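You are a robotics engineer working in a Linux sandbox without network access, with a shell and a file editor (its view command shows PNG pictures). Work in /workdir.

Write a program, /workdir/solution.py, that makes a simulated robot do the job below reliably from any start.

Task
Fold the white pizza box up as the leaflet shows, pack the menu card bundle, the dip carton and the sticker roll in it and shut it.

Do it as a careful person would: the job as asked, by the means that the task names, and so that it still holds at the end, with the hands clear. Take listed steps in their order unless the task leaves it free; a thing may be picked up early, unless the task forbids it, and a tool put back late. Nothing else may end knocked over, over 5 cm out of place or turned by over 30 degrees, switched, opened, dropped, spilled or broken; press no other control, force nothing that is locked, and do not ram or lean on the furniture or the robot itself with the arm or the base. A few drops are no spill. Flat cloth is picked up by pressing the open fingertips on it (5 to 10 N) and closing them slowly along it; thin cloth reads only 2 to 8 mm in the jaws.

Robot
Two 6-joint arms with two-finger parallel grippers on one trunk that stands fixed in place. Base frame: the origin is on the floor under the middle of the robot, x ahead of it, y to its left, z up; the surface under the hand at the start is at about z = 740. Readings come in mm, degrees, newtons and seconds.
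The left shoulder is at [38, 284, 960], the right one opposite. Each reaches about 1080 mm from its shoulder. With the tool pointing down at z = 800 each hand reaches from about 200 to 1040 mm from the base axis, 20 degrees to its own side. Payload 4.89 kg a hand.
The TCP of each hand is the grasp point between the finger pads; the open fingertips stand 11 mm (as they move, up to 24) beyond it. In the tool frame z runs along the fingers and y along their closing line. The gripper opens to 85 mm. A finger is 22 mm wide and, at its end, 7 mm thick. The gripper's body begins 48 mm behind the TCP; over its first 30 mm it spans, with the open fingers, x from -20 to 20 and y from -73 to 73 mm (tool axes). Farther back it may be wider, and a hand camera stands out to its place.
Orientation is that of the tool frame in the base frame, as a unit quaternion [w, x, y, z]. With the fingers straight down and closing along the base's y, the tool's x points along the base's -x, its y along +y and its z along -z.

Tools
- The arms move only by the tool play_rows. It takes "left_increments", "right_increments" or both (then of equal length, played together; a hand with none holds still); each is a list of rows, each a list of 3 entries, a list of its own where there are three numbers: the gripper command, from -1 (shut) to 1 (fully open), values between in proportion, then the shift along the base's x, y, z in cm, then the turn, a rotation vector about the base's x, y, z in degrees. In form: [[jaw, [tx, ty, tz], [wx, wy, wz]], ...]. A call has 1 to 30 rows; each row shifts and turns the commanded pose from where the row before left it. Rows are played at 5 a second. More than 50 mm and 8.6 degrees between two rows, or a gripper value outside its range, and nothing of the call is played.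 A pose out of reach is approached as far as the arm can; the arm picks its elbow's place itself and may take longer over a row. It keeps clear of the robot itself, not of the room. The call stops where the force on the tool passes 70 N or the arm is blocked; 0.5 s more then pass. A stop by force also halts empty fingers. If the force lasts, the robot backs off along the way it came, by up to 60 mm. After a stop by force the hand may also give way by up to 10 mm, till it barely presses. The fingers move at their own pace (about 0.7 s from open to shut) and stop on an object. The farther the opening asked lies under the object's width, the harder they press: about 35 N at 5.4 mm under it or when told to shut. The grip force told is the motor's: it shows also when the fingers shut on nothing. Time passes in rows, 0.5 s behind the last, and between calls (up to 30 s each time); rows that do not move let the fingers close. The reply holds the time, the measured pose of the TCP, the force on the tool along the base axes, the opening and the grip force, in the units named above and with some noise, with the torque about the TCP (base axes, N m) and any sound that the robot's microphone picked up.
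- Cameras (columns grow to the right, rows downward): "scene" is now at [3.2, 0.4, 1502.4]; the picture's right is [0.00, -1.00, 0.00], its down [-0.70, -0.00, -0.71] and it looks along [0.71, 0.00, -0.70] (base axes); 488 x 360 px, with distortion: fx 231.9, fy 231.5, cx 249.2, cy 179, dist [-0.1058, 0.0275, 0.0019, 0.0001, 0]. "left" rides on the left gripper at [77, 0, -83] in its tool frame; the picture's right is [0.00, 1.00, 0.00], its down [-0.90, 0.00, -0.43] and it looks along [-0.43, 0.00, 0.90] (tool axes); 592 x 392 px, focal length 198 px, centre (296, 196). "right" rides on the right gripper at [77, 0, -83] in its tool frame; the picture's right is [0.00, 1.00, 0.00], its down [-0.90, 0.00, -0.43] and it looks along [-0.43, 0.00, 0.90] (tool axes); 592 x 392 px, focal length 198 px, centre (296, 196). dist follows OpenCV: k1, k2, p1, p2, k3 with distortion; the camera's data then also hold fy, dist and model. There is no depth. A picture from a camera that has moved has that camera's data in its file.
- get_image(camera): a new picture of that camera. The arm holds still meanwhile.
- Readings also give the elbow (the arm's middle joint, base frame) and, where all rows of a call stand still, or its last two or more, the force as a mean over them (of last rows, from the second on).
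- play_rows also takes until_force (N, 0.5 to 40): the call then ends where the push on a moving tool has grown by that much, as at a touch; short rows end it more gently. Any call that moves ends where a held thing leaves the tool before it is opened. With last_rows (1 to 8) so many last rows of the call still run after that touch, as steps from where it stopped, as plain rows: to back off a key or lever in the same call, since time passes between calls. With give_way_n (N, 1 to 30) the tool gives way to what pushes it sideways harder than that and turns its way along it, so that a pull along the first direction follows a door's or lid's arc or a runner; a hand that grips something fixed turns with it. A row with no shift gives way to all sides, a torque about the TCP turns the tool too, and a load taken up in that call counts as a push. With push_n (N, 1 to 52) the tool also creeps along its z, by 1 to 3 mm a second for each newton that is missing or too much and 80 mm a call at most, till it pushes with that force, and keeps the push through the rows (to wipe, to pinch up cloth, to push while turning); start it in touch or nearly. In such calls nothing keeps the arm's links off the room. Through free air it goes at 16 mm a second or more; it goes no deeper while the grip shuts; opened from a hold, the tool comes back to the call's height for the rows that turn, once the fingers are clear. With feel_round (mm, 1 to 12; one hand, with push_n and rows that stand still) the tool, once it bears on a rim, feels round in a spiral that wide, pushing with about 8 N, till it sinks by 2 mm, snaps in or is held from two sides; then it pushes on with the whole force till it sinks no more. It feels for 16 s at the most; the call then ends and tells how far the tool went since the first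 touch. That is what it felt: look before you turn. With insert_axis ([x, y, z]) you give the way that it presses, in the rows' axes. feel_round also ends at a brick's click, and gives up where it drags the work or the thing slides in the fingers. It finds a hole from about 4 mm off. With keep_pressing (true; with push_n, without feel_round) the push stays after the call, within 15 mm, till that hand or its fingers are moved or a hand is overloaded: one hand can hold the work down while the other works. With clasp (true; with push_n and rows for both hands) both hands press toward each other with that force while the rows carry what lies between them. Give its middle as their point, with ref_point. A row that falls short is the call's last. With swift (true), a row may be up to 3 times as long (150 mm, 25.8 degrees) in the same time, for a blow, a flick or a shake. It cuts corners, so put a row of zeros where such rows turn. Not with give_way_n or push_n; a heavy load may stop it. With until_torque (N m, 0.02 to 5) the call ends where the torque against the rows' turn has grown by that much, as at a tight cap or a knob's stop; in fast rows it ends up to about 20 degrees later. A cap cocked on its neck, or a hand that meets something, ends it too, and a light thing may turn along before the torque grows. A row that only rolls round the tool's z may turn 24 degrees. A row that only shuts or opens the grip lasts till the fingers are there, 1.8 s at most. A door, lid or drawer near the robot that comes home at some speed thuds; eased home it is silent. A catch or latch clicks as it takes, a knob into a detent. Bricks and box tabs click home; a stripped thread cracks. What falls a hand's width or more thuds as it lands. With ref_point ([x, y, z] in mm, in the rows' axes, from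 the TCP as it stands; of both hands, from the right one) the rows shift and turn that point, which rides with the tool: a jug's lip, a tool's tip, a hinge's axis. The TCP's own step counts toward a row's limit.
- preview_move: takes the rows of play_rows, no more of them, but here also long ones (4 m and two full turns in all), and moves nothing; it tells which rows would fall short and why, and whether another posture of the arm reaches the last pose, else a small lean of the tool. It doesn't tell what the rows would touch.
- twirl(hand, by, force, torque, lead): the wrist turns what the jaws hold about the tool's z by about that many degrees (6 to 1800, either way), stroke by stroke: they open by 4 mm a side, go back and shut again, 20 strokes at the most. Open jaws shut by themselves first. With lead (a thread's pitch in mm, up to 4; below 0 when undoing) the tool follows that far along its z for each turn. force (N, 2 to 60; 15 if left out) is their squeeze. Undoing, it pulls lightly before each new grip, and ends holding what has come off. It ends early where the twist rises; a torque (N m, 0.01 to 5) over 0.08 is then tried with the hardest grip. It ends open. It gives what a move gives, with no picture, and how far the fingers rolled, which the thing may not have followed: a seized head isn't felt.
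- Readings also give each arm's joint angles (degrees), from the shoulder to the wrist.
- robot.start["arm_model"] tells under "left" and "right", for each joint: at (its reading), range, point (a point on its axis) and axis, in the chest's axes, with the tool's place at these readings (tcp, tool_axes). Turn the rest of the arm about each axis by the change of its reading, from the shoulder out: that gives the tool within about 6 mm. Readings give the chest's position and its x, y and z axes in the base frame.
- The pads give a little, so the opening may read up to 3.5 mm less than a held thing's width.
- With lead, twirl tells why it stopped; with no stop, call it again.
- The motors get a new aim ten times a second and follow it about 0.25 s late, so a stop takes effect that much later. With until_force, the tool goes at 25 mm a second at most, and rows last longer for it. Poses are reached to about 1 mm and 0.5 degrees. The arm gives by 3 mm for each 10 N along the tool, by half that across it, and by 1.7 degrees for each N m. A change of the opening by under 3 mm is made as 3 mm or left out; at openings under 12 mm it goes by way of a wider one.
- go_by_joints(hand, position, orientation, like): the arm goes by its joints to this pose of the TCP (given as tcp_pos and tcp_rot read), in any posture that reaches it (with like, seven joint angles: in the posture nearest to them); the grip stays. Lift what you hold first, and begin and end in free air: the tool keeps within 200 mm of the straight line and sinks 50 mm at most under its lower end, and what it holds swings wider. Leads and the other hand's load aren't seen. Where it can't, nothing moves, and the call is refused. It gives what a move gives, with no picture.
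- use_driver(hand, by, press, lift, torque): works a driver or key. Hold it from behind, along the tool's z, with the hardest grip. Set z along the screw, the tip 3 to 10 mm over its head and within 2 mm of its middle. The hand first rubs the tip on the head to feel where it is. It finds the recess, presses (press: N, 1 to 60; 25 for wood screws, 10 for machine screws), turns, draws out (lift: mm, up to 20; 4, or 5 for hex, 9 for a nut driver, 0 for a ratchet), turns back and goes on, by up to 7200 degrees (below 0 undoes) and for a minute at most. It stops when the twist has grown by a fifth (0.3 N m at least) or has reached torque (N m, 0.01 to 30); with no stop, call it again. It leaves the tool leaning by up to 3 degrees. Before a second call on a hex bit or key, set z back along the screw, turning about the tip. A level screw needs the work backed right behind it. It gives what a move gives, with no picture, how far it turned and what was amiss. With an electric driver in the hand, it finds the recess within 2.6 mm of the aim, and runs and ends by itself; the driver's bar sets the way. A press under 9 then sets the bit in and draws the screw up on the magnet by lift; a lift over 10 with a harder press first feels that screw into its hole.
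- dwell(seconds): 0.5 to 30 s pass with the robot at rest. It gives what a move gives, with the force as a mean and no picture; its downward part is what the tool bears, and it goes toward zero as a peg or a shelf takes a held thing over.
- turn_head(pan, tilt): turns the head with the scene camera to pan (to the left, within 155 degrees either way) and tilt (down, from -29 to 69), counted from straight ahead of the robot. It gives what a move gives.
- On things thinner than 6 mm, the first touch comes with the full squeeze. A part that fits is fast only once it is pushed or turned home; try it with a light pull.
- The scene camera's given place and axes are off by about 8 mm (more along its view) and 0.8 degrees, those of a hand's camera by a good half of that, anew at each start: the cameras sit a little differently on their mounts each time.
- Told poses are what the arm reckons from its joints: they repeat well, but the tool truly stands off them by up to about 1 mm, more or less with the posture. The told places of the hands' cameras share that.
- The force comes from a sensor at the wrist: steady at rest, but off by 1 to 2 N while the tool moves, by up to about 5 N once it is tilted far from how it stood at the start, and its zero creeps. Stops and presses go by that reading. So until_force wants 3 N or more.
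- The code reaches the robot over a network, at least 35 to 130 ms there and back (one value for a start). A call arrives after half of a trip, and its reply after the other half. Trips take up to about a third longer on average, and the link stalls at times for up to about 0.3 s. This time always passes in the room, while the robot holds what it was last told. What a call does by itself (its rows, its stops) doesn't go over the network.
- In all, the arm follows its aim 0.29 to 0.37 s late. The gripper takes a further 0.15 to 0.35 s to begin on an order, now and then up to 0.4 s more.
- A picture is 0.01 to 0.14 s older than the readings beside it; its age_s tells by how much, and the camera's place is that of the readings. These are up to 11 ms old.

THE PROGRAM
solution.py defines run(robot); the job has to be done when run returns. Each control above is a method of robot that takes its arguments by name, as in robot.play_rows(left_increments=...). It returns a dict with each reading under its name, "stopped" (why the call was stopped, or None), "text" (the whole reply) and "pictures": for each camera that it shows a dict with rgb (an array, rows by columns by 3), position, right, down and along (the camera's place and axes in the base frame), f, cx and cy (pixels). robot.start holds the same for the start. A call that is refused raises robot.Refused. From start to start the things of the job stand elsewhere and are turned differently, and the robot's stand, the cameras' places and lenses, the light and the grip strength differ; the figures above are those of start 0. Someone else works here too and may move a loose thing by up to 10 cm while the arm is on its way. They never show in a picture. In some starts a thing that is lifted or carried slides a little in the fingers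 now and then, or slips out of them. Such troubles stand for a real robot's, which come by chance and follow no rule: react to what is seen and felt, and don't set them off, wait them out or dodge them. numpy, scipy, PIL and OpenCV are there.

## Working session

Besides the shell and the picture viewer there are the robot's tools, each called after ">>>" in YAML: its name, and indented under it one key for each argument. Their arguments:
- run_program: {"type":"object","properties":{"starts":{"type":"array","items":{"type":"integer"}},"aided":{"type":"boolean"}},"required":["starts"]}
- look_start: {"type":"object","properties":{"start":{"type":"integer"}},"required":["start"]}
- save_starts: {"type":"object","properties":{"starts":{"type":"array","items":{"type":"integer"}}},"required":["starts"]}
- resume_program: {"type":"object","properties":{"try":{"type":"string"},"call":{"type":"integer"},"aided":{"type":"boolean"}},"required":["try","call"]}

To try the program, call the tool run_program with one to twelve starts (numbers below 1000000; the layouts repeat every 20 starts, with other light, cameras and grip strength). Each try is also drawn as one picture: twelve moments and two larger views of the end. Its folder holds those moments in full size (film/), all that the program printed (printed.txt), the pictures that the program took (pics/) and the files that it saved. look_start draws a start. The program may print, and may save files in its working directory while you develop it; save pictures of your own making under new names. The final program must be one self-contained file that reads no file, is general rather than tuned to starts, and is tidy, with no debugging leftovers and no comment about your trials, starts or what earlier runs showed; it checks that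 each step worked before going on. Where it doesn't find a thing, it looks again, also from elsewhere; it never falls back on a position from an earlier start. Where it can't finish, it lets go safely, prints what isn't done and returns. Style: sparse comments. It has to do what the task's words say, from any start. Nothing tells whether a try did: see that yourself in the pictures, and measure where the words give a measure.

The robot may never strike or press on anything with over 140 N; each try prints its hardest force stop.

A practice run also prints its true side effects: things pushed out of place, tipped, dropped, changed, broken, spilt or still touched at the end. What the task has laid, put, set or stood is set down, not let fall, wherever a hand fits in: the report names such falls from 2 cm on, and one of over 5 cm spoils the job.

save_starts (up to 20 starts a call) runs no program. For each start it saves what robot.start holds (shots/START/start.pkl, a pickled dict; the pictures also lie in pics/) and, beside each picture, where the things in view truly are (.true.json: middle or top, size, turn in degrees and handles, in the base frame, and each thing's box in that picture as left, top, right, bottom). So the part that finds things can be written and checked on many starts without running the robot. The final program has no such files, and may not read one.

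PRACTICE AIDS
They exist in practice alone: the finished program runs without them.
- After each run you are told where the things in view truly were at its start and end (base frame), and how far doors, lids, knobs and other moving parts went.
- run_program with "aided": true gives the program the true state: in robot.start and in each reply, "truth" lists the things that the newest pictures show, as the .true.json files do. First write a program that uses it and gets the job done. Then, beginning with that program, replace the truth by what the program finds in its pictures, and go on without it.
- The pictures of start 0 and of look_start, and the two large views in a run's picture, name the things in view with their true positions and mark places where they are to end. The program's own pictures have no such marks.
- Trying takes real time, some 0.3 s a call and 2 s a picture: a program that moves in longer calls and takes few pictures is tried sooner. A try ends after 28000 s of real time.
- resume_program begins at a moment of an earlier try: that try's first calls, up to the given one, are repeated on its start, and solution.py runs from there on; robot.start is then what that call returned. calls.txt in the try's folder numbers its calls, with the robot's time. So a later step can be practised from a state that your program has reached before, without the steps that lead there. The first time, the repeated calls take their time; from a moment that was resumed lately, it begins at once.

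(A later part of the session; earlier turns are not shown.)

```bash
cd /workdir && cat src/d_fold.py
```

```text
class Folder:
    """The steps of the leaflet. One hand holds the card down while the other folds."""

    def __init__(self, rig, eyes):
        self.rig, self.eyes, self.box = rig, eyes, eyes.box
        self.lid_hand, self.front_hand = HANDS[::self.box.sign]

    def at(self, place, tilt=UPRIGHT, opening=0, corner=ZERO, roll=0):
        """Goal that puts a corner of the fingertips at a place in the box frame."""
        box = self.box
        tcp = vec(*place) - tilt @ (corner - finger_length(opening) * Z)
        return box.world(tcp), box.axes @ tilt @ rot(Z, roll) @ DOWN @ np.diag([1, box.sign, 1]), opening

    def travel(self, goals, height=145):
        self.rig.travel(goals, self.box.origin[2] + height, self.box.origin[2] + 90)

    def viewpoint(self, hand, clear_of=None, height=190):
        side, y = (1, 240) if hand == self.lid_hand else (-1, -30)
        if clear_of is not None:
            y = side * max(side * y, side * clear_of + 140)
        return self.at((35, y, max(height, self.box.height() + 45 * (side > 0))), lean(6, 10 * side))

    def withdraw(self, first):
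        for hand in (first, other(first)):
            self.rig.lift([hand], 40)
            beside = self.box.local(self.rig.tip(other(hand)))[1]
            self.travel({hand: self.viewpoint(hand, beside)}, max(145, self.box.height() + 60))

    def inspect(self, names=(), height=190):
        """Look at the box with both hands; if it is not as expected, again from higher up."""
        for height, names in ((height, names), (290, names), (330, list(PANELS)[1:])):
            self.travel({h: self.viewpoint(h, height=height) for h in HANDS}, self.box.height() + 70)
            if self.eyes.look(HANDS, names):
                return
        raise Unfinished("the box cannot be made out")

    def step(self, what, action, names, done, height=190):
        for _ in range(TRIES):
            try:
                action()
            except Trouble:
                self.rig.lift(HANDS, 70)
            self.inspect(names, height)
            if done():
                return
        raise Unfinished(what)

    def press(self, hand, place, tilt, newton, corner=ZERO, roll=0, height=145):
        """Come down on the card at that place and stay pressing."""
        rig = self.rig
        p, R, w = self.at(place, tilt, 0, corner, roll)
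        self.travel({hand: (p + 20 * Z, R, w)}, height)
        if not rig.move({hand: [(p - 12 * Z, R, w)]}, until_force=3) or abs(rig.pose(hand)[0][2] - p[2]) > 9:
            raise Trouble("the card is not under the hand")
        # The arm stretches outward as it bears down; drawing back keeps the card in place.
        back = np.append(ARM_AXIS[hand] - p[:2], 0)
        back *= 0.07 * newton / np.linalg.norm(back)
        rig.move({hand: [rig.shifted(hand, back * k) for k in (0.3, 0.6, 0.85, 1, 1)]},
                 push_n=newton, keep_pressing=True, insert_axis=[0, 0, -1])

    def hold(self, hand, place, tilt, newton, corner=ZERO, roll=0):
        worker, expected = other(hand), self.box.world(vec(*place))
        self.travel({worker: self.viewpoint(worker, place[1])})
        self.press(hand, place, tilt, newton, corner, roll)
        if not self.eyes.look([worker]) or np.linalg.norm(self.box.world(vec(*place)) - expected) > 12:
            raise Trouble("the box has moved")

    def pry(self, hand, hinge, outward, length, roll, top=58):
        """Bite into a flat panel's edge and lever it up; it springs back to some 20 degrees."""
        rig, tilt = self.rig, rot(np.cross(Z, outward), 3)

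        def edge(angle, bite, up):
            place = (vec(*hinge, 1.5 + up) + ((length - bite) * cosd(angle) + 1.5 * sind(angle)) * outward
                     + ((length - bite) * sind(angle) - 1.5 * cosd(angle)) * Z)
            return self.at(place, tilt, 0, -11 * outward, roll)

        def thrust(angle):
            return rig.force(hand) @ self.box.axes @ (outward * cosd(angle) + Z * sind(angle))

        self.travel({hand: edge(0, -7, 10)})
        touched = rig.move({hand: [edge(0, -7, -7)]}, until_force=3)
        level = min(rig.aim[hand][0][2] - edge(0, -7, 0)[0][2], 1) - 2 if touched else -2
        rig.move({hand: [edge(0, bite, level) for bite in (0, 4, 8, 11)]})
        bite = 11 + np.clip((27 - thrust(0)) / 2.3, 0, 7)
        rig.move({hand: [edge(0, bite, level)]})
        if thrust(0) < 14:
            raise Trouble("no hold on the panel's edge")
        rig.move({hand: [edge(a, bite - np.interp(a, [35, top], [0, 4]), level) for a in np.linspace(0, top, 11)[1:]]})
        raised = thrust(top - 8) > 4
        rig.move({hand: [edge(0.8 * top, 0, level), edge(0.55 * top, -8, level)]})
        if not raised:
            raise Trouble("the panel slid off the finger")

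    def sweep(self, hand, hinge, outward, length, roll, start, top, seconds, aside=ZERO):
        """Push a raised panel over and hold it: the crease keeps some 0.6 of that angle."""
        def face(angle, gap=0.0):
            depth = np.interp(angle, [30, 90], [18, 13])
            radius, drop = (length - depth, 0) if angle > 90 else (length, depth)
            place = (vec(*hinge, 1.5) + (radius * cosd(angle) + 1.5 * sind(angle) + gap) * outward
                     + (radius * sind(angle) - 1.5 * cosd(angle) - drop) * Z)
            place[2] = max(place[2], 4)
            return self.at(place + aside * np.clip((angle - 60) / 50, 0, 1), UPRIGHT, 0, -11 * outward, roll)

        begin = face(start, length * (1 - cosd(start)) + 6)
        if np.linalg.norm(begin[0] - self.rig.aim[hand][0]) > 60:
            self.travel({hand: begin})
        angles = np.linspace(start, top, int((top - start) / 10) + 2)
        self.rig.move({hand: [begin] + [face(a, np.interp(a, [start, 80], [-3, 0])) for a in angles]})
        self.rig.wait(seconds)
        p, R, w = face(min(70, 0.45 * top), 8)
        self.rig.move({hand: [face(a) for a in np.linspace(top, 95, 4)[1:]] + [(p + 35 * Z, R, w)]})

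    def fold(self, name, holder, spot, hinge, outward, length, top, enough, roll=0, aside=ZERO):
        worker, angles = other(holder), self.box.angles
        extra = iter((0, 8, 14, 14))

        def action():
            self.hold(holder, (*spot, 3), lean(0, 25 if holder == self.lid_hand else -25), 50)
            start = min(angles[name], 60)
            if start < 18:
                self.pry(worker, hinge, outward, length, roll)
            more = next(extra) if start >= 60 else 0
            self.sweep(worker, hinge, outward, length, roll, max(start, 22), min(top + more, 180), 6, aside)
            self.withdraw(worker)

        ears = [ear for ear, (parent, _) in PANELS.items() if parent == name]
        self.step(f"the {name} is not folded", action, [name, *ears], lambda: angles[name] >= enough)

    def sides(self):
        for word, s in SIDES:
            self.fold(f"{word} side", self.lid_hand, (-45 * s, 25), (86.5 * s, 20), s * X, 53.5, 160, 84, aside=-55 * Y)

    def wings_and_flap(self):
        for word, s in SIDES:
            self.fold(f"{word} wing", self.front_hand, (-45 * s, 220), (82 * s, 225), s * X, 44, 176, 94, aside=50 * Y)
        self.fold("flap", self.front_hand, (0, 200), (0, 317.7), Y, 44, 104, 42, roll=-90)

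    def ear(self, side, end, wall):
        up, inward = vec(side * cosd(wall), 0, sind(wall)), vec(-side * sind(wall), 0, cosd(wall))

        def face(angle, radius=44, height=9):
            along = end * Y * cosd(angle) + inward * sind(angle)
            normal = end * Y * sind(angle) - inward * cosd(angle)
            level = vec(*normal[:2], 0) / np.linalg.norm(normal[:2])
            place = vec(side * 86.5, end * 88.2, 1.5) + height * up + radius * along + 1.5 * normal
            return self.at(place + level * (11 * abs(level[0]) + 9 * abs(level[1])))

        hand = self.front_hand
        self.travel({hand: face(-45, 40, 20)}, 95)
        self.rig.move({hand: [face(a, 44, np.interp(a, [0, 90], [20, 9])) for a in np.linspace(-25, 155, 14)]})
        self.rig.wait(2)
        self.rig.move({hand: [face(a) for a in (135, 115, 95, 75, 62)]})
        self.rig.lift([hand], 60)

    def ears(self):
        angles = self.box.angles
        ears = {f"{word} {which} ear": (s, end, f"{word} side")
                for word, s in SIDES for which, end in (("front", -1), ("back", 1))}

        def action():
            self.hold(self.lid_hand, (0, 215, 3), lean(0, 15), 30, roll=-90)
            for name, (s, end, wall) in ears.items():
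                if angles[name] < 70:
                    self.ear(s, end, angles[wall])
            self.withdraw(self.front_hand)

        self.step("the ears are not folded in", action, [*ears, *WALLS], lambda: min(angles[name] for name in ears) >= 70)

    def front(self):
        rig, hand, helper, angles, x = self.rig, self.front_hand, self.lid_hand, self.box.angles, 45

        def straddle(y, z, tilt, opening):
            return self.at((x, y, z), lean(0, -tilt), opening, -opening / 2 * Y)

        def roll_in():
            self.hold(helper, (0, 50, 3), lean(0, 25), 48)
            if angles["front wall"] < 20:
                if angles["wall top"] + angles["inner wall"] < 15:
                    self.pry(hand, (0, -148), -Y, 53.5, 90, top=60)
                else:
                    self.travel({hand: self.at((0, -215, 4), corner=11 * Y, roll=90)})
                over = ((-206, 4), (-196, 4), (-190, 14), (-183, 26), (-174, 38), (-163, 50), (-150, 60), (-135, 68),
                        (-120, 73), (-105, 76), (-90, 77), (-75, 77), (-62, 74), (-90, 80), (-120, 85), (-160, 90))
                rig.move({hand: [self.at((0, y, z), corner=11 * Y, roll=90) for y, z in over]})
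            # The outer finger stands the front wall up, the inner one lays the inner wall over.
            self.travel({hand: straddle(-200, 28, 40, 50)}, 125)
            for key in ((-165, 38, 40, 50), (-135, 42, 40, 50), (-115, 44, 40, 50), (-96, 45, 40, 50),
                        (-95, 45, 28, 46), (-95, 43, 16, 40), (-95, 39, 7, 34), (-95, 32, 0, 30)):
                rig.move({hand: [straddle(*key)]}, step=15)
            rig.move({hand: [self.at((x, -88, 28), opening=w) for w in (20, 20, 20, 20, 0, 0, 0, 0)]})
            rig.move({hand: [self.at((x, -88, 18))]})
            rig.move({hand: [self.at((x, -88, 18), opening=16)] * 4 + [self.at((x, -88, 12), opening=16)]})
            rig.grip(hand, 10)
            rig.lift([helper], 40)
            self.travel({helper: self.at((-70, 0, 80), lean(-35, 12), corner=-11 * X)}, 90)
            self.press(helper, (-60, -87, 57), lean(-35, 12), 35, -11 * X, height=90)
            rig.grip(hand, 0)
            rig.grip(hand, 24)
            rig.wait(1)
            rig.lift([helper], 35)
            rig.move({helper: [self.at((-70, 20, 85), lean(-35, 12), corner=-11 * X)]})
            self.withdraw(helper)

        def action():
            nonlocal seated
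            if angles["front wall"] < 86:
                return roll_in()
            self.press(hand, (0, -88, 56), UPRIGHT, 40, roll=90)
            rig.wait(1)
            self.withdraw(hand)
            seated = True

        rig.clicks, seated = 0, False
        self.step("the inner wall's tabs have not clicked home", action, [*CHAIN, *WALLS],
                  lambda: angles["front wall"] >= 86 and (rig.clicks >= 2 or seated))
        angles.update(dict.fromkeys([*CHAIN, "near front ear", "far front ear"], 90))

    def back_wall(self):
        """Stand the back wall up by the flap, then lay the lid back far enough to pack."""
        rig, hand, angles = self.rig, self.lid_hand, self.box.angles

        def pinch(angle, opening, out=0):
            slope = min(angle + angles["flap"], 125)
            place = BACK_HINGE + 226.2 * rot(X, angle) @ Y + (22 + out) * rot(X, slope) @ Y
            return self.at(place, rot(X, slope - 90) @ lean(-18, 0), opening)

        def action():
            self.hold(self.front_hand, (0, -10, 3), lean(-5, -14), 35)
            start = angles["back wall"] + 0.77 * angles["lid"]
            self.travel({hand: pinch(start, 34, 40)}, self.box.height() + 70)
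            rig.move({hand: [pinch(start, 34)] * 2 + [pinch(start, 0)] * 6})
            if rig.reading[hand + "_width"] < 1:
                raise Trouble("the flap is not in the jaws")
            rig.move({hand: [pinch(a, 0) for a in np.linspace(start, 90, 19)]})
            rig.move({hand: [pinch(a, 0) for a in np.linspace(85, 16, 12)]})
            rig.wait(3)
            rig.move({hand: [pinch(16, 34)] * 5 + [pinch(20, 34, 45)]})
            angles["back wall"] = 22
            self.withdraw(hand)

        self.step("the back wall is not folded", action, LID, lambda: angles["back wall"] >= 9)

    def shut(self):
        rig, hand, tucker, angles = self.rig, self.lid_hand, self.front_hand, self.box.angles

        def push(wall, lid, radius, tilt=30, opening=85):
            place = BACK_HINGE + rot(X, wall) @ (53 * Y + rot(X, lid) @ vec(0, radius, -1.5))
            place[2] = max(place[2], 16 + opening * sind(tilt))
            return self.at(place, lean(0, tilt), opening, -(opening / 2 + 6.5) * Y)

        def corner(lid):
            """One finger on the lid, the other against the back wall."""
            return push(90, lid, 81.7 / sind(lid))

        def tuck(lid, flap, radius, gap=0):
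            place = BACK_HINGE + 53 * Z + rot(X, 90 + lid) @ (173.2 * Y + rot(X, flap) @ vec(0, radius, -1.5 - gap))
            return self.at(place, lean(0, -40), 0, vec(0, 9.5, 2.5))

        def action():
            self.hold(tucker, (0, -88, 55), lean(0, -45), 25, -6.5 * Y)
            start, bend, flap = angles["back wall"], angles["lid"], angles["flap"]
            self.travel({hand: push(start - 8, bend, 235, 42, 0)}, self.box.height() + 70)
            closing = [(start - 8, bend, 160, 42, 0)] + [(wall, max(lid, bend), *rest) for wall, lid, *rest in (
                (20, 0, 158, 42, 0), (35, 0, 155, 40, 40), (50, 0, 150, 40), (70, 5, 130, 40), (85, 10, 105, 35),
                (90, 20, 85), (90, 35, 78), (90, 50, 78)) if wall > start]
            rig.move({hand: [push(*key) for key in closing]}, step=15)
            rig.lift([tucker], 22)
            rig.move({tucker: [self.at((0, -150, 100), lean(0, -45))]}, step=15)
            rig.move({hand: [push(90, 60, 78), push(90, 67, 82)]}, step=10)
            rig.move({tucker: [tuck(65, flap, 58, 20)] * (flap < 40) + [tuck(65, flap, 26, 22), tuck(65, flap, 24, 6)]})
            rig.move({tucker: [tuck(65, f, 24) for f in np.linspace(flap + 10, 118, 9)], hand: [corner(67)]}, step=8)
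            down = ((68, 24), (71, 23), (74, 21), (77, 19), (80, 16))
            rig.move({tucker: [tuck(lid, 118, r) for lid, r in down], hand: [corner(lid + 1) for lid, _ in down]}, step=12)
            rig.move({tucker: [rig.shifted(tucker, self.box.axes @ vec(0, -12, 4)), self.at((0, -130, 100), lean(0, -40))]}, step=10)
            rig.move({hand: [corner(84), corner(86), corner(88)]}, step=8)
            rig.wait(1)
            rig.move({hand: [rig.shifted(hand, self.box.axes @ vec(0, 8, 10)), rig.shifted(hand, self.box.axes @ vec(0, 60, 120))]})

        self.step("the lid is not shut", action, LID,
                  lambda: angles["back wall"] >= 80 and angles["back wall"] + angles["lid"] >= 173, height=250)
```

```bash
cd /workdir && cat src/c_eyes.py
```

```text
CELL = 8
GRID = np.stack(np.meshgrid(np.arange(0, 1400, CELL), np.arange(-1100, 1100, CELL), TABLE, indexing="ij"), -1)[:, :, 0]


class View:
    """A picture from a hand's camera, with maps of how warm its pixels are beside the blue table."""

    BLUE = np.float32([92, 108, 125])
    FINGERS = np.array([(-32, 10), (32, 10), (45, 65), (95, 75), (290, 200), (-290, 200), (-95, 75), (-45, 65)])

    def __init__(self, rig, hand, mount):
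        picture = rig.call("get_image", camera=hand)["pictures"][hand]
        self.hand, self.mount = hand, mount
        self.position = vec(*picture["position"])
        self.axes = np.array([picture[axis] for axis in ("right", "down", "along")], float)
        self.focal, self.centre = picture["f"], vec(picture["cx"], picture["cy"])
        self.rgb = picture["rgb"].astype(np.float32)
        self.clear = self.unhidden(*rig.pose(other(hand)))
        pixels = self.rgb[self.clear & (self.rgb[..., 2] > 50) & (self.rgb[..., 2] > self.rgb[..., 1])]
        relative = (self.rgb + 1) / np.float32(np.median(pixels, axis=0) if len(pixels) > 2000 else self.BLUE)
        self.balanced = relative * self.BLUE
        red, green, blue = cv2.split(relative)
        self.table = (abs(red / blue - 1) < 0.2) & (abs(green / blue - 1) < 0.12) & (blue > 0.4) & self.clear
        self.warmth = red - np.maximum(green, (green + blue) / 2)
        tint = self.warmth / (red + 0.3)
        self.card = np.clip((tint - 0.09) * 25, -1, 1) * self.clear
        self.brown = cv2.morphologyEx(cv2.GaussianBlur(tint, (0, 0), 0.8), cv2.MORPH_TOPHAT, np.ones((9, 9))) * self.clear

    def unhidden(self, p, R):
        """Mask of what neither this hand's shut fingers nor the other hand cover."""
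        mask = np.ones(self.rgb.shape[:2], np.uint8)
        cv2.fillPoly(mask, [np.int32(self.FINGERS + self.centre)], 0)
        balls = [(0, 0, z, np.clip(30 - 0.6 * z, 25, 62)) for z in range(20, -400, -25)] + [(x, 0, -97, 30) for x in (-45, 50, 80)]
        for *place, radius in balls:
            centre = p + R @ place
            depth = (centre - self.position) @ self.axes[2]
            if depth > radius + 10:
                corners = centre + radius * np.vstack([self.axes, -self.axes])
                cv2.fillConvexPoly(mask, cv2.convexHull(np.int32(self.project(corners))), 0)
        return mask > 0

    def project(self, points, mount=None):
        mount = self.mount if mount is None else mount
        local = ((points - self.position) @ self.axes.T - mount[:3]) @ rot(mount[3:])
        return np.clip(self.centre + self.focal * local[..., :2] / np.maximum(local[..., 2:], 1), -5000, 5000)

    def coloured(self, thing):
        hue, saturation, value = cv2.split(cv2.cvtColor(self.balanced, cv2.COLOR_RGB2HSV))
        low, high = thing.hues
        return np.uint8(((hue - low) % 360 < (high - low) % 360) & (saturation > thing.saturation) & (value > 28) & self.clear)

    def sample(self, image, pixels):
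        pixels = np.float32(pixels)
        flat = pixels.reshape(-1, 1, 2) if pixels.ndim == 2 else pixels
        return cv2.remap(np.float32(image), flat, None, cv2.INTER_LINEAR).reshape(pixels.shape[:-1])

    def silhouette(self, solids):
        mask = np.zeros(self.rgb.shape[:2], np.uint8)
        pixels = np.int32(16 * self.project(np.vstack(solids)))
        for corners in np.split(pixels, np.cumsum([len(solid) for solid in solids])[:-1]):
            cv2.fillConvexPoly(mask, cv2.convexHull(corners), 1, shift=4)
        return mask

    def overlap(self, image, solids):
        mask = self.silhouette(solids)
        return cv2.mean(image, mask)[0] * cv2.countNonZero(mask)

    def edges(self, box, reach):
        """Points on the box's outline: panel, flat place, pixel found and outward normal."""
        panels, flat, tangents = RIM
        here, ahead, above = (self.project(box.folded(panels, flat + d)) for d in (ZERO, tangents, Z))
        normals = (ahead - here) @ [[0, 1], [-1, 0]]
        normals /= np.linalg.norm(normals, axis=1, keepdims=True) + 1e-9
        mask = self.silhouette(box.solids())
        normals *= np.where(self.sample(mask, here + 4 * normals) > 0.5, -1, 1)[:, None]
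        flat = flat + np.sign(((above - here) * normals).sum(axis=1))[:, None] * Z * CARD / 2
        here = self.project(box.folded(panels, flat))
        steps = np.arange(-reach - 1, reach + 1.1, 0.5)
        across = here[:, None] + steps[:, None] * normals[:, None]
        inside = self.sample(mask, across)
        keep = (inside[:, steps >= 2].max(axis=1) < 0.5) & (self.sample(self.clear, across).min(axis=1) > 0.99)
        profile = self.sample(self.warmth, across)
        drop = np.maximum(profile[:, :-4] - profile[:, 4:], 0)
        near = abs(steps[2:-2] - steps[2:-2][drop.argmax(axis=1), None]) <= 1.5
        weight = near * drop ** 2 + 1e-12
        found = here + normals * (weight @ steps[2:-2] / weight.sum(axis=1))[:, None]
        sharp = keep & (drop.max(axis=1) > 0.06)
        return panels[sharp], flat[sharp], found[sharp], normals[sharp], keep.sum()


def climb(score, start, steps, halvings):
    """Pattern search for the best score."""
    best, value = np.array(start, float), score(start)
    for scale in 0.5 ** np.arange(halvings + 1):
        for _ in range(15):
            before = value
            for step in np.vstack([np.diag(steps), -np.diag(steps)]) * scale:
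                trial = score(best + step)
                if trial > value:
                    best, value = best + step, trial
            if value == before:
                break
    return best, value


def chart(views, images, height=0):
    """The sum of these maps of the pictures, laid out on the table's grid."""
    return sum(view.sample(image, view.project(GRID + height * Z)) for view, image in zip(views, images))


class Eyes:
    """Keeps the model of the box in step with what the hands' cameras show."""

    def __init__(self, rig):
        self.rig, self.box = rig, None
        self.mounts = {hand: np.zeros(6) for hand in HANDS}

    def views(self, hands):
        return [View(self.rig, hand, self.mounts[hand]) for hand in hands]

    def find_blank(self, views):
        """Match the flat outline against a map of the table; True if it stands out."""
        card, half = np.clip(chart(views, [view.card for view in views]), -1, 1), 48
        best = (0,)
        for yaw in range(0, 360, 5):
            shape = np.zeros((2 * half + 1,) * 2, np.uint8)
            for solid in Box(0, 0, yaw).solids():
                cv2.fillConvexPoly(shape, cv2.convexHull(np.int32(np.round(solid[:, 1::-1] / CELL) + half)), 1)
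            band = cv2.dilate(shape, np.ones((7, 7))) - shape
            match = cv2.matchTemplate(card, np.float32(shape / shape.sum() - band / band.sum()), cv2.TM_CCORR)
            i, j = np.unravel_index(match.argmax(), match.shape)
            best = max(best, (match.max(), *GRID[i + half, j + half, :2], yaw))
        self.box = Box(*best[1:]) if best[0] > 1 else None
        return self.box is not None

    def polish(self, views, names=(), reaches=(6, 4, 3), calibrate=False):
        """Fit the outline by least squares; returns the share of it that lies on edges."""
        box = self.box
        mounts = list(self.mounts.values()) if calibrate else []
        guess = np.concatenate([box.pose(), [box.angles[name] for name in names], np.zeros(6 * len(mounts))])
        spread = np.concatenate([[50, 50, 20], [8] * len(names), [3, 3, 5, 0.4, 0.4, 0.4] * len(mounts)])

        def take(values):
            box.put(*values[:3])
            box.angles.update(zip(names, values[3:]))
            for mount, error in zip(mounts, values[3 + len(names):].reshape(-1, 6)):
                mount[:] = error

        def misses(values):
            take(values)
            return np.concatenate([((view.project(box.folded(panels, flat)) - found) * normals).sum(axis=1)
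                                   for view, (panels, flat, found, normals, _) in zip(views, edges)])

        def residuals(values):
            miss = misses(values)
            return np.append(miss / np.sqrt(1 + abs(miss) / 0.7), (values - guess) / spread)

        values = np.concatenate([guess[:3 + len(names)], *mounts])
        for reach in reaches:
            edges = [view.edges(box, reach) for view in views]
            values = least_squares(residuals, values, x_scale=spread, max_nfev=12).x
            miss = misses(values)
        return (abs(miss) < 1.5).sum() / max(60, sum(edge[-1] for edge in edges))

    def agreement(self, views, names=()):
        """How much card the outline covers, and how brown the named panels' cut edges are."""
        solids = self.box.solids()
        score = sum(view.overlap(view.card, solids) for view in views)
        for name in names:
            if name.endswith("ear"):
                top = self.box.folded(name, np.linspace(*PANELS[name][1][-2:], 12))
                score += sum(1500 * view.sample(view.brown, view.project(top)).mean() for view in views)
        return score

    def shift_to(self, views):
        def score(pose):
            self.box.put(*pose)
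            return self.agreement(views)

        self.box.put(*climb(score, self.box.pose(), (12, 12, 3), 2)[0])

    def bend_to(self, views, names):
        angles, results = self.box.angles, []

        def score(name, angle):
            angles[name] = angle
            return self.agreement(views, [name])

        for start in ({name: angles[name] for name in names}, dict.fromkeys(names, 0), dict.fromkeys(names, 90)):
            angles.update(start)
            for name in 2 * names:
                low = -75 if name.endswith("ear") else -8
                rough = max(range(low, 121, 8), key=lambda angle: score(name, angle))
                angles[name] = max(np.arange(rough - 6, rough + 7, 2.0), key=lambda angle: score(name, angle))
            results.append((self.agreement(views, names), len(results), dict(angles)))
        angles.update(max(results)[2])

    def look(self, hands, names=()):
        """Measure the box's place and the named creases anew; True if the model fits."""
        views, names = self.views(hands), list(names)
        for _ in range(3):
            if names:
                self.bend_to(views, names)
            self.shift_to(views)
            self.quality = self.polish(views, names)
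            if self.quality > 0.8:
                break
        return self.quality > 0.55

    def find(self, thing, views):
        """Fit the thing's shape to the likeliest patches of its colour; True if one fits."""
        colours = [view.coloured(thing) for view in views]
        evidence = [np.float32(1.2 * colour - 0.2 * view.clear - 0.8 * view.table) for view, colour in zip(views, colours)]
        ground = [np.uint8(view.table | (view.silhouette(self.box.solids()) > colour) & view.clear)
                  for view, colour in zip(views, colours)]
        clear = [np.uint8(view.clear) for view in views]

        def total(images, grow=0):
            return sum(view.overlap(image, [thing.solid(grow)]) for view, image in zip(views, images))

        def score(pose):
            thing.pose, thing.level = pose, self.box.support(pose)
            return total(evidence)

        patches = chart(views, colours, 0.7 * thing.size[2]) / np.maximum(chart(views, clear, 0.7 * thing.size[2]), 1)
        peaks = cv2.blur(patches, (7, 7)) - 2 * cv2.blur(patches, (19, 19))
        best = (0, thing.pose)
        for _ in range(3):
            x, y, _ = GRID.reshape(-1, 3)[peaks.argmax()]
            peaks[np.hypot(GRID[..., 0] - x, GRID[..., 1] - y) < 60] = -1
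            pose = max((vec(x, y, yaw) for yaw in range(0, thing.symmetry, 15)), key=score)
            pose, _ = climb(score, pose, (8, 8, 8 * (thing.symmetry >= 90)), 4)
            fill = score(pose) / max(total(clear), 250)
            alone = (total(ground, 16) - total(ground, 6)) / max(total(clear, 16) - total(clear, 6), 1)
            if fill > 0.25 and alone > 0.55 and fill + alone > best[0]:
                best = (fill + alone, pose)
        thing.pose = best[1]
        if best[0]:
            score(thing.pose)
        self.rating = best[0]
        return best[0] > 0
```

```bash
cd /workdir && cat src/e_pack.py; cat dev/shim.py dev/watch.py; cat dev/last; ls runs | tail -20
```

```text
def cells(points):
    index = np.int32(np.round((points[..., :2] - GRID[0, 0, :2]) / CELL))
    return np.clip(index, 0, np.array(GRID.shape[:2]) - 1)


def area(shapes):
    """Mask on the table's grid of what lies under these convex shapes."""
    mask = np.zeros(GRID.shape[:2], np.uint8)
    for shape in shapes:
        cv2.fillConvexPoly(mask, cv2.convexHull(cells(shape)[:, ::-1].copy()), 1)
    return mask > 0


def distances(mask):
    return CELL * cv2.distanceTransform(np.uint8(~mask), cv2.DIST_L2, 5)


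def least(values, points):
    return values[tuple(cells(points).T)].min()


class Packer:
    """Finds the blank and the things, makes room for the folding, and packs."""

    OVERVIEWS = ((600, 300), (790, 430), (520, 170), (600, 540))
    # What the blank and the fingers take up of the table during the folding.
    ZONE = np.array([(side * x, y, 0) for side in (-1, 1) for x, y in (
        (30, -233), (88, -207), (145, -152), (170, 20), (157, 250), (130, 298), (70, 365), (30, 393))], float)

    def __init__(self, rig):
        self.rig, self.eyes, self.things = rig, Eyes(rig), make_things()
        self.box = self.folder = self.edge = self.fixed = None

    def overview(self, x, y, height=360, middle=0, roll=0, tilt=0):
        self.rig.travel({hand: (vec(x, middle + side * y, TABLE + height), lean(0, side * tilt) @ rot(Z, side * roll) @ DOWN, 0)
                         for hand, side in zip(HANDS, (1, -1))}, TABLE + height)
        return self.eyes.views(HANDS)

    def survey(self):
        """Find the blank, and by it how the cameras sit on their mounts; then chart the table."""
        eyes = self.eyes
        for place in self.OVERVIEWS:
            views = self.overview(*place)
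            if not eyes.find_blank(views):
                continue
            x, y, _ = eyes.box.world(vec(0, 80, 0))
            for height, roll in ((220, 75), (220, -75), (300, 0)):
                views += self.overview(min(x, 740), 170, height, np.clip(y, -150, 150), roll, 10)
            if eyes.polish(views, reaches=(14, 10, 6, 3, 3), calibrate=True) > 0.8:
                break
        else:
            raise Unfinished("the box's blank is not found")
        self.box, self.folder = eyes.box, Folder(self.rig, eyes)
        views += self.overview(*self.OVERVIEWS[1])
        for thing in self.things:
            if not eyes.find(thing, views):
                self.search(thing)
        free = cv2.morphologyEx(np.uint8(chart(views, [view.table for view in views]) > 0.5), cv2.MORPH_OPEN, np.ones((3, 3)))
        _, labels, stats, _ = cv2.connectedComponentsWithStats(free)
        tops = np.isin(labels, np.flatnonzero(stats[:, 4] > 600)) & (free > 0)
        self.edge = np.percentile(GRID[tops.argmax(axis=0), 0, 0][tops.any(axis=0) & (abs(GRID[0, :, 1]) < 500)], 25)
        loose = distances(area(self.box.solids() + [thing.solid() for thing in self.things])) < 26
        taken = (chart(views, [view.clear for view in views]) > 0.5) & (free == 0) & ~loose & (GRID[..., 0] > self.edge + 20)
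        self.fixed = distances(cv2.morphologyEx(np.uint8(taken), cv2.MORPH_OPEN, np.ones((4, 4))) > 0)

    def search(self, thing):
        if not any(self.eyes.find(thing, self.overview(*place)) for place in self.OVERVIEWS):
            raise Unfinished(f"the {thing.name} is not found")

    def needed(self, target):
        """What the blank covers on its way to the target, and the folding there."""
        now, outline = self.box.pose(), np.vstack([outline for _, outline in PANELS.values()])
        way = [Box(*now + k * (target - now)).world(outline * (0.98, 0.98, 1)) for k in (0.25, 0.5, 0.75)]
        return distances(area(way + [Box(*target).world(self.ZONE)]))

    def working_place(self):
        """A pose of the blank, square to the robot and in reach of both hands, with the most room."""
        x0, y0, yaw = self.box.pose()
        nearest = self.edge + 115
        targets = [vec(x, y, yaw - wrap(yaw, 180)) for y in range(-130, 131, 10)
                   for x in np.unique(np.clip(x0 + vec(-50, -30, -10, 15, 40), nearest, max(nearest, 715)))]

        def merit(target):
            gaps = self.needed(target)
            room = min(least(gaps, thing.solid()) for thing in self.things)
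            return (3 * min(self.fixed[gaps == 0].min(), 50) + min(room, 28) * (room > 12)
                    - 0.02 * abs(target[1] + 70 * self.box.sign) - 0.03 * abs(target[0] - min(self.edge + 165, 690)))

        return max(targets, key=merit)

    def set_aside(self, thing, gaps):
        for _ in range(TRIES):
            if least(gaps, thing.solid()) > 12:
                return
            radius = np.linalg.norm(thing.size[:2]) / 2
            others = distances(area(self.box.solids() + [t.solid() for t in self.things if t is not thing]))
            good = (np.minimum(np.minimum(gaps + 10, others), self.fixed - 20) > radius + 35) & (GRID[..., 0] > self.edge + radius + 30)
            spots = GRID[good & (GRID[..., 0] < 860) & (abs(GRID[..., 1]) < 600)]
            if not len(spots):
                break
            spot = spots[np.linalg.norm(spots[:, :2] - thing.pose[:2], axis=1).argmin()]
            self.bring(thing, spot)
        if least(gaps, thing.solid()) <= 4:
            raise Unfinished(f"the {thing.name} lies in the way")

    def drag(self, target):
        """Slide the blank under one fingertip of each hand."""
        rig, box, folder = self.rig, self.box, self.folder
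        now, spots = box.pose(), {}
        for hand, y, tilt in ((folder.front_hand, -70, -15), (folder.lid_hand, 260, 15)):
            spots[hand] = (vec(np.clip(1.3 * (self.edge + 50 - box.world(y * Y)[0]), 0, 65), y, CARD), lean(0, tilt))

        def goal(hand, share, up):
            box.put(*now + share * (target - now))
            place = folder.at(spots[hand][0] + up * Z, spots[hand][1])
            box.put(*now)
            return place

        press = dict(push_n=10, insert_axis=[0, 0, -1])
        folder.travel({h: goal(h, 0, 12) for h in HANDS})
        rig.move({h: [goal(h, 0, -8)] for h in HANDS}, until_force=3)
        rig.move({h: [rig.shifted(h)] * 4 for h in HANDS}, **press)
        rig.reckon(HANDS)
        sunk = {h: rig.pose(h)[0][2] - goal(h, 0, 0)[0][2] for h in HANDS}
        if max(map(abs, sunk.values())) > 9:
            raise Trouble("the blank is not under the hands")
        count = int(max(np.hypot(*(target - now)[:2]) / 12, abs(target - now)[2] / 2.5)) + 3
        rig.move({h: [goal(h, share, sunk[h]) for share in np.linspace(0, 1.08, count)[1:]] for h in HANDS}, **press)
        rig.reckon(HANDS)
        rig.lift(HANDS, 35)
        box.put(*target)

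    def arrange(self):
        """Lay the blank where both hands can fold it, with nothing in their way."""
        def placed():
            off = target - self.box.pose()
            return np.hypot(*off[:2]) < 10 and abs(off[2]) < 2.5

        def action():
            for thing in self.things:
                self.set_aside(thing, self.needed(target))
            self.folder.inspect()
            if not placed():
                self.drag(target)

        target = self.working_place()
        self.folder.step("the blank does not lie where it can be folded", action, (), placed)

    def obstacles(self, thing):
        return np.vstack([self.box.folded(*RIM[:2])] + [t.solid() for t in self.things if t is not thing])

    def grasp(self, thing, hand):
        """The best TCP position and rotation to take the thing by its width, and their merit."""
        width, obstacles = thing.size[1], self.obstacles(thing)
        parts = np.array([(x, side * y, z) for side in (-1, 1) for x in (-10, 10)
                          for y, z in ((width / 2 + 18, 10), (width / 2 + 24, -10), (70, -45))]
                         + [(x, y, -85) for x in (-54, 60, 97) for y in (-20, 20)])
        options = []
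        for roll in [thing.pose[2] + k * thing.symmetry for k in range(-36, 37) if abs(thing.pose[2] + k * thing.symmetry) < 112]:
            for tilt in (0, 8, 16, 24):
                R = rot(Z, roll) @ lean(-tilt, 0) @ DOWN
                p = vec(*thing.pose[:2], thing.level + thing.size[2] - 15 + 11 * sind(tilt)) - finger_length(width) * R[:, 2]
                body = p + parts @ R.T
                room = min(np.linalg.norm(body[:, None] - obstacles, axis=2).min(), least(self.fixed, body), 22)
                reach = np.linalg.norm((p - 265 * R[:, 2])[:2] - ARM_AXIS[hand])
                options.append((room - 0.03 * abs(roll) - 0.2 * tilt - max(0, reach - 885), len(options), p, R, roll))
        return max(options)[2:]

    def take(self, thing, hand):
        """Close in on the thing, look again from just above it and pick it up."""
        rig, width = self.rig, thing.size[1]
        for _ in range(TRIES):
            p, R, _ = self.grasp(thing, hand)
            before = thing.pose
            self.folder.travel({hand: (p + 70 * Z, R, 85)}, self.box.height() + 60)
            if not self.eyes.find(thing, self.eyes.views([hand])):
                raise Trouble("the thing is gone")
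            if np.hypot(*(thing.pose - before)[:2]) < 12:
                break
        p, R, roll = self.grasp(thing, hand)
        rig.move({hand: [(p + 70 * Z, R, width + 24), (p + 36 * Z, R, width + 24)]}, step=20)
        if rig.move({hand: [(p, R, width + 24)]}, until_force=4):
            raise Trouble("a finger has come down on something")
        rig.grip(hand, width - 3)
        if abs(rig.reading[hand + "_width"] - width) > 6 or rig.reading[hand + "_finger_force"] < 3:
            rig.grip(hand, width + 24)
            raise Trouble("the thing is not in the jaws")
        return roll

    def carry(self, thing, hand, spot, turn):
        """Bear the held thing just over whatever lies on its way and set it down."""
        rig = self.rig
        (p, R, w), start, obstacles = rig.aim[hand], vec(*thing.pose[:2], thing.level), self.obstacles(thing)
        shares = np.linspace(0, 1, int(max(np.linalg.norm(spot - start) / 20, abs(turn) / 8)) + 2)
        way = start + shares[:, None] * (spot - start)
        for point in way:
            near = np.linalg.norm(obstacles[:, :2] - point[:2], axis=1) < np.linalg.norm(thing.size[:2]) / 2 + 36
            point[2] = obstacles[near, 2].max(initial=point[2]) + 14

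        def goal(point, share):
            return point + rot(Z, share * turn) @ (p - start), rot(Z, share * turn) @ R, w

        rig.move({hand: [goal(vec(*start[:2], way[0, 2]), 0), *map(goal, way, shares), goal(spot + 45 * Z if way[-1, 2] > spot[2] + 45 else way[-1], 1)]},
                 step=25, carrying=True)
        rig.move({hand: [goal(spot + 6 * Z, 1)]}, carrying=True, until_force=4) or \
            rig.move({hand: [goal(spot - 2 * Z, 1)]}, step=2, carrying=True, until_force=3)
        rig.grip(hand, thing.size[1] + 8)
        thing.pose, thing.level = vec(*spot[:2], thing.pose[2] + turn), spot[2]

    def bring(self, thing, spot, yaw=None):
        """One try at moving the thing; it is looked for afterward, wherever it has got to."""
        rig, folder = self.rig, self.folder
        hand = min(HANDS, key=lambda h: np.linalg.norm(thing.pose[:2] - ARM_AXIS[h]))
        idle, side = other(hand), 1 if hand == folder.lid_hand else -1
        beside = side * min(side * self.box.local(vec(*place[:2], 0))[1] for place in (thing.pose, spot))
        folder.travel({idle: folder.viewpoint(idle, beside - 110 * side)}, self.box.height() + 70)
        try:
            roll = self.take(thing, hand)
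            self.carry(thing, hand, spot, 0 if yaw is None else wrap(yaw, 180) - roll)
        except Trouble:
            pass
        rig.lift([hand], 75)
        folder.inspect()
        if not self.eyes.find(thing, self.eyes.views(HANDS)):
            self.search(thing)

    def packed(self, thing):
        """Inside, and clear of where the wings and the flap come down."""
        x, y, _ = self.box.local(thing.solid()).T
        return abs(x).max() < 71 and y.min() > -68 and y.max() < 86

    def pack(self):
        for _ in range(TRIES):
            for thing in self.things:
                if not self.packed(thing):
                    self.bring(thing, self.box.world(thing.slot), self.box.yaw)
            views = self.eyes.views(HANDS)
            if all([self.eyes.find(thing, views) and self.packed(thing) for thing in self.things]):
                return
        raise Unfinished("not all three things are in the box")


def run(robot):
    rig = Rig(robot)
    packer = Packer(rig)
    try:
        packer.survey()
        packer.arrange()
        folder = packer.folder
        for step in (folder.sides, folder.ears, folder.front, folder.wings_and_flap, folder.back_wall, packer.pack, folder.shut):
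            step()
        print("The box is folded, packed and shut.")
    except (Unfinished, Trouble, robot.Refused) as reason:
        print(f"Not done: {reason}.")
import pickle, builtins
np.set_printoptions(precision=1,suppress=True,linewidth=200)
def log(*a):
    with open('log.txt','a') as f: builtins.print(*a,file=f)
TRUE={}; SEEN=[]
def note(r):
    if r.get('truth'):
        SEEN[:]=[t['name'].replace('white pizza box ','') for t in r['truth']]
        for n,t in zip(SEEN,r['truth']): TRUE[n]=t
_call=Rig.call
def call(s,control,**k):
    r=_call(s,control,**k); note(r)
    if control!='get_image':
        extra=[l for l in r['text'].split('\n') if l and not l.startswith(('left_','right_','t:','chest','head','left joints','right joints','stopped','pictures','stops so far'))]
        if extra: log('  >>',r.get('t'),[e[:150] for e in extra])
        if r.get('stopped') and ('until_force' not in k or 'held' in r['stopped']): log('STOP',r['t'],r['stopped'][:110])
    return r
Rig.call=call
def true_pose():
    T=TRUE; c=vec(*T['white pizza box']['centre'][:2]); a=np.radians(T['white pizza box']['yaw'])
    M={'left side':(-86.5,0),'right side':(86.5,0),'front wall':(0,-91.5),'back wall':(0,91.5)}
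    if 'back wall' in SEEN and abs(T['back wall']['now'])<1: M.update({'lid':(0,144.5)})
    P=[(M[n],T[n]['pivot'][:2]) for n in M if n in SEEN]+[((0,0),c)]
    m,p=np.array([q[0] for q in P],float),np.array([q[1] for q in P],float)
    dm,dp=m-m.mean(0),p-p.mean(0)
    if len(P)>2: a=np.arctan2((dm[:,0]*dp[:,1]-dm[:,1]*dp[:,0]).sum(),(dm*dp).sum())
    R=np.array([[np.cos(a),-np.sin(a)],[np.sin(a),np.cos(a)]])
    return vec(*(p.mean(0)-R@m.mean(0)),np.degrees(a))
def true_angles(sign,only=None):
    out={}
    for n,t in TRUE.items():
        if 'now' in t and (only is None or n in only):
            a,b=('near','far')[::sign]
            out[n.replace('left',a).replace('right',b).replace('lid wing','wing').replace('lid flap','flap')]=t['now']
    return out
def brief(A): return ' '.join((''.join(w[0] for w in n.split()) if ' ' in n else n)+'=%.0f'%a for n,a in A.items())
def show(rig,tag,names=(),hands=HANDS,sign=1):
    A=true_angles(sign)
    log(tag,'t',rig.reading['t'],*[f"| {h[0]} e{rig.pose(h)[0]-rig.aim[h][0]} F{vec(*rig.reading[h+'_force'])} w{rig.reading[h+'_width']}" for h in hands],'|',brief({n:A[n] for n in names if n in A}))
SHOTS=[]
def record(rig,hand,tag):
    r=rig.call('get_image',camera=hand); p=dict(r['pictures'][hand])
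    p['png']=cv2.imencode('.png',p.pop('rgb'))[1]
    SHOTS.append(dict(tag=tag,hand=hand,pic=p,poses={h:(*rig.pose(h),rig.reading[h+'_width']) for h in HANDS},truth=pickle.loads(pickle.dumps(TRUE)),seen=list(SEEN),t=rig.reading['t'],pose=true_pose()))
    with open('shots.pkl','ab') as f: pickle.dump(SHOTS[-1],f)
def trace(names,box):
    _move=Rig.move
    def move(s,paths,*a,**k):
        r=_move(s,paths,*a,**k); A=true_angles(box.sign); tp=true_pose()
        log('t%.0f'%s.reading['t'],*['%s %s F%s w%.0f'%(h[0],box.local(s.tip(h)).round().astype(int),(s.force(h)@box.axes).round().astype(int),s.reading[h+'_width']) for h in paths],brief({n:A[n] for n in names if n in A}),'box',box.local(vec(*tp[:2],0))[:2].round().astype(int),'%.0f'%wrap(tp[2]-box.yaw)); return r
    Rig.move=move
Trouble.__init__=lambda s,*a: (log('TROUBLE',*a),Exception.__init__(s,*a))[1]
# logs what the program sees against the truth (when aided), and records the pictures
import time
_View=View.__init__
def _vinit(s,rig,hand,mount):
    got={}
    class R:
        pose=rig.pose
        def call(_,c,**k): got['r']=rig.call(c,**k); return got['r']
    _View(s,R(),hand,mount); p=dict(got['r']['pictures'][hand]); p['png']=cv2.imencode('.png',p.pop('rgb'))[1]
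    try: pose=true_pose()
    except Exception: pose=None
    SHOTS.append(dict(tag='',hand=hand,pic=p,poses={h:(*rig.pose(h),rig.reading[h+'_width']) for h in HANDS},truth=pickle.loads(pickle.dumps(TRUE)),seen=list(SEEN),t=rig.reading['t'],pose=pose,mount=mount.copy()))
    with open('shots.pkl','ab') as f: pickle.dump(SHOTS[-1],f)
View.__init__=_vinit
def short(n): return ''.join(w[0] for w in n.split()) if ' ' in n else n
_look=Eyes.look
def look(s,hands,names=()):
    r=_look(s,hands,names); T=true_angles(s.box.sign); d=''
    if SHOTS[-1]['pose'] is not None: d=s.box.pose()-SHOTS[-1]['pose']; d[2]=wrap(d[2])
    if len(hands)>1 or s.quality<0.8 or (len(d) and abs(d).max()>1.5):
        log('look#%d t%d q%.2f'%(len(SHOTS)-len(hands),s.rig.reading['t'],s.quality),s.box.pose().round(),d,*['%s%.0f'%(short(n),s.box.angles[n])+('(%.0f)'%T[n] if n in T else '') for n in names])
    return r
Eyes.look=look
_find=Eyes.find
def find(s,th,views):
    r=_find(s,th,views); d=''
    if r and th.name in SEEN:
        t=TRUE[th.name]; d=th.pose-[*t['centre'][:2],t['yaw']]; d[2]=wrap(d[2],th.symmetry)*(th.symmetry>20)
    log(' find#%d'%(len(SHOTS)-1),th.name.split()[0],len(views),'%.2f'%s.rating,(s.box.local(vec(*th.pose[:2],0))[:2].round() if s.box.holds(th.pose) else th.pose.round()) if r else None,d)
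    return r
Eyes.find=find
_wp=Packer.working_place
def wp(s):
    r=_wp(s); g=s.needed(r); log('blank',s.box.pose(),'edge',s.edge,'target',r,'room',[int(least(g,t.solid())) for t in s.things],int(s.fixed[g==0].min()),*s.eyes.mounts.values()); return r
Packer.working_place=wp
_grip=Rig.grip
def grip(s,h,w):
    _grip(s,h,w)
    if w>40: log('  grip',h,w,s.reading[h+'_width'],s.reading[h+'_finger_force'],'z%.1f'%(s.tip(h)[2]-740),s.force(h))
Rig.grip=grip
Unfinished.__init__=lambda s,*a: (log('UNFINISHED',*a),Exception.__init__(s,*a))[1]
#!/bin/bash
# dev/last [n]: logs of the newest n runs
for d in $(ls -d /workdir/runs/* | tail -${1:-1}); do echo "== $d"; cut -c1-300 $d/log.txt | sed -e 's/  */ /g'; grep -A12 Traceback $d/printed.txt | tail -6; done
033_start16
034_start16
035_start16
036_start16
037_start16
038_start16
039_start8
039_start9
040_start8
041_start8
042_start8
043_start8
044_start9
045_start9
047_start18
047_start8
048_start1
048_start4
048_start6
049_start6
```

```bash
cd /workdir && ls dev; cut -c1-220 runs/049_start6/log.txt | sed -e 's/  */ /g' | head -70
```

```text
_res.py
aided1.py
arm.py
build
clear.py
dry.py
e1.py
e10.py
e11.py
e2.py
e3.py
e4.py
e5.py
e6.py
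e7.py
e8.py
e9.py
last
lib0.py
lib1.py
lib2.py
load.py
off.py
res.py
shim.py
t1.py
t2.py
watch.py
look#0 t208 q0.96 [ 663. 103. -179.] [-0.3 -0.8 -0.1]
t211 l [ 34 -91 191] F[1 1 0] w0 fw=0 wt=1 iw=0 box [ 0 -1] 0
t213 r [ 0 50 69] F[-1 1 0] w0 fw=0 wt=1 iw=0 box [ 0 -1] 0
t215 r [ 0 50 23] F[-1 1 1] w0 fw=0 wt=1 iw=0 box [ 0 -1] 0
t217 r [ 0 50 4] F[0 1 2] w0 fw=0 wt=1 iw=0 box [ 0 -1] -0
t219 r [ 0 50 2] F[-5 -2 46] w0 fw=0 wt=1 iw=0 box [ 0 -1] -0
t224 l [ -1 -220 67] F[0 0 0] w0 fw=0 wt=1 iw=0 box [1 0] -0
t227 l [ -1 -220 11] F[0 0 0] w0 fw=0 wt=1 iw=0 box [1 0] -0
t228 l [ 0 -221 0] F[-1 0 1] w0 fw=0 wt=1 iw=0 box [1 0] -0
t230 l [ 1 -210 0] F[ 0 -25 4] w0 fw=-0 wt=0 iw=0 box [1 3] 0
t231 l [ 1 -210 0] F[ -1 -28 5] w0 fw=-0 wt=0 iw=0 box [1 3] 0
t233 l [ 1 -186 43] F[ -1 -12 12] w0 fw=-0 wt=9 iw=48 box [1 4] 0
t234 l [ 0 -211 32] F[0 1 0] w0 fw=0 wt=-0 iw=20 box [1 4] 0
t238 l [ 0 -171 90] F[0 0 0] w0 fw=32 wt=1 iw=33 box [1 4] 0
t243 l [ 45 -180 74] F[1 1 0] w50 fw=32 wt=1 iw=33 box [1 3] 0
t245 l [ 45 -181 45] F[ 0 -2 3] w51 fw=8 wt=7 iw=60 box [1 3] 0
t246 l [ 45 -145 54] F[1 1 0] w50 fw=22 wt=0 iw=33 box [1 3] 0
t248 l [ 46 -115 58] F[ 1 -1 0] w51 fw=40 wt=1 iw=34 box [1 3] 0
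t249 l [ 45 -95 60] F[ 1 -1 0] w51 fw=59 wt=1 iw=33 box [1 3] 0
t251 l [ 45 -76 61] F[ 1 -1 0] w60 fw=74 wt=-1 iw=25 box [1 3] 0
t252 l [ 46 -74 57] F[-1 -3 1] w48 fw=82 wt=-1 iw=34 box [1 3] 0
t254 l [ 46 -76 52] F[-3 -3 8] w44 fw=83 wt=-0 iw=42 box [1 3] 0
t256 l [ 46 -78 47] F[-1 -4 14] w43 fw=82 wt=1 iw=51 box [1 3] -0
t257 l [ 46 -79 38] F[-2 -2 14] w46 fw=81 wt=8 iw=59 box [1 3] -0
t264 l [ 46 -87 33] F[ 0 -2 13] w48 fw=72 wt=10 iw=68 box [1 3] -0
t266 l [ 46 -87 23] F[-2 -3 11] w52 fw=69 wt=10 iw=81 box [1 3] -0
t274 l [ 46 -88 14] F[ 1 -2 6] w55 fw=67 wt=9 iw=93 box [1 3] -0
t281 l [ 46 -88 14] F[ 1 -2 6] w55 fw=67 wt=8 iw=94 box [1 3] -0
t282 r [-3 53 18] F[-1 1 0] w0 fw=66 wt=8 iw=96 box [2 4] -0
t284 r [-61 1 86] F[-1 1 -1] w0 fw=65 wt=8 iw=98 box [2 4] -0
t286 r [-51 -86 83] F[-1 1 0] w0 fw=64 wt=8 iw=98 box [2 5] -0
t288 r [-51 -86 69] F[-1 0 0] w0 fw=63 wt=8 iw=99 box [2 7] -0
t289 r [-51 -86 66] F[-1 0 33] w0 fw=62 wt=8 iw=103 box [1 8] -0
t295 l [ 46 -88 10] F[ 0 1 -1] w55 fw=61 wt=8 iw=107 box [2 7] -0
t297 l [ 46 -88 10] F[ 0 1 -2] w55 fw=61 wt=8 iw=107 box [2 7] -0
t300 r [-52 -84 79] F[-1 1 0] w0 fw=61 wt=6 iw=106 box [3 7] -0
t301 r [-61 20 91] F[-1 1 -1] w0 fw=61 wt=6 iw=103 box [2 9] -0
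t302 r [-61 21 131] F[ 0 1 -1] w0 fw=61 wt=6 iw=103 box [2 9] 0
t304 r [ 35 240 190] F[0 0 0] w0 fw=61 wt=6 iw=103 box [2 9] 0
t306 l [ 45 -87 53] F[ 0 0 -1] w53 fw=61 wt=5 iw=95 box [1 0] 0
t308 l [ 35 -30 190] F[ 0 0 -1] w54 fw=50 wt=2 iw=83 box [-17 38] -2
t309 l [ 35 -30 190] F[ 1 0 -1] w54 r [ 35 239 190] F[0 0 0] w0 fw=50 wt=2 iw=83 box [-16 38] -2
look#3 t308 q0.13 [ 609. 105. -181.] [-38. 40.2 -0.2] fw93(50) wt-3(2) iw7(83) ns27(88) fs-1(86)
t313 l [ 35 -30 290] F[ 1 0 -1] w54 r [ 35 240 290] F[0 0 0] w0 fw=46 wt=-0 iw=81 box [-18 28] -3
look#5 t313 q0.12 [ 531. 108. -183.] [-59.6 29.9 0.8] fw82(46) wt0(-0) iw0(81) ns15(88) fs6(85)
t318 l [ 35 -30 330] F[ 1 0 -1] w54 r [ 35 239 330] F[0 1 0] w0 fw=45 wt=-0 iw=82 box [-17 26] -3
look#7 t317 q0.18 [ 465. 114. -185.] [-47.8 31. 0.8] fw78(45) wt-1(-0) iw1(82) bw36(-2) lid-14(-0) flap114(0) ns4(88) nfe46(87) nbe23(85) nw29(0) fs2(85) ffe47(81) fbe15(84) fw3(0)
UNFINISHED the box cannot be made out
```

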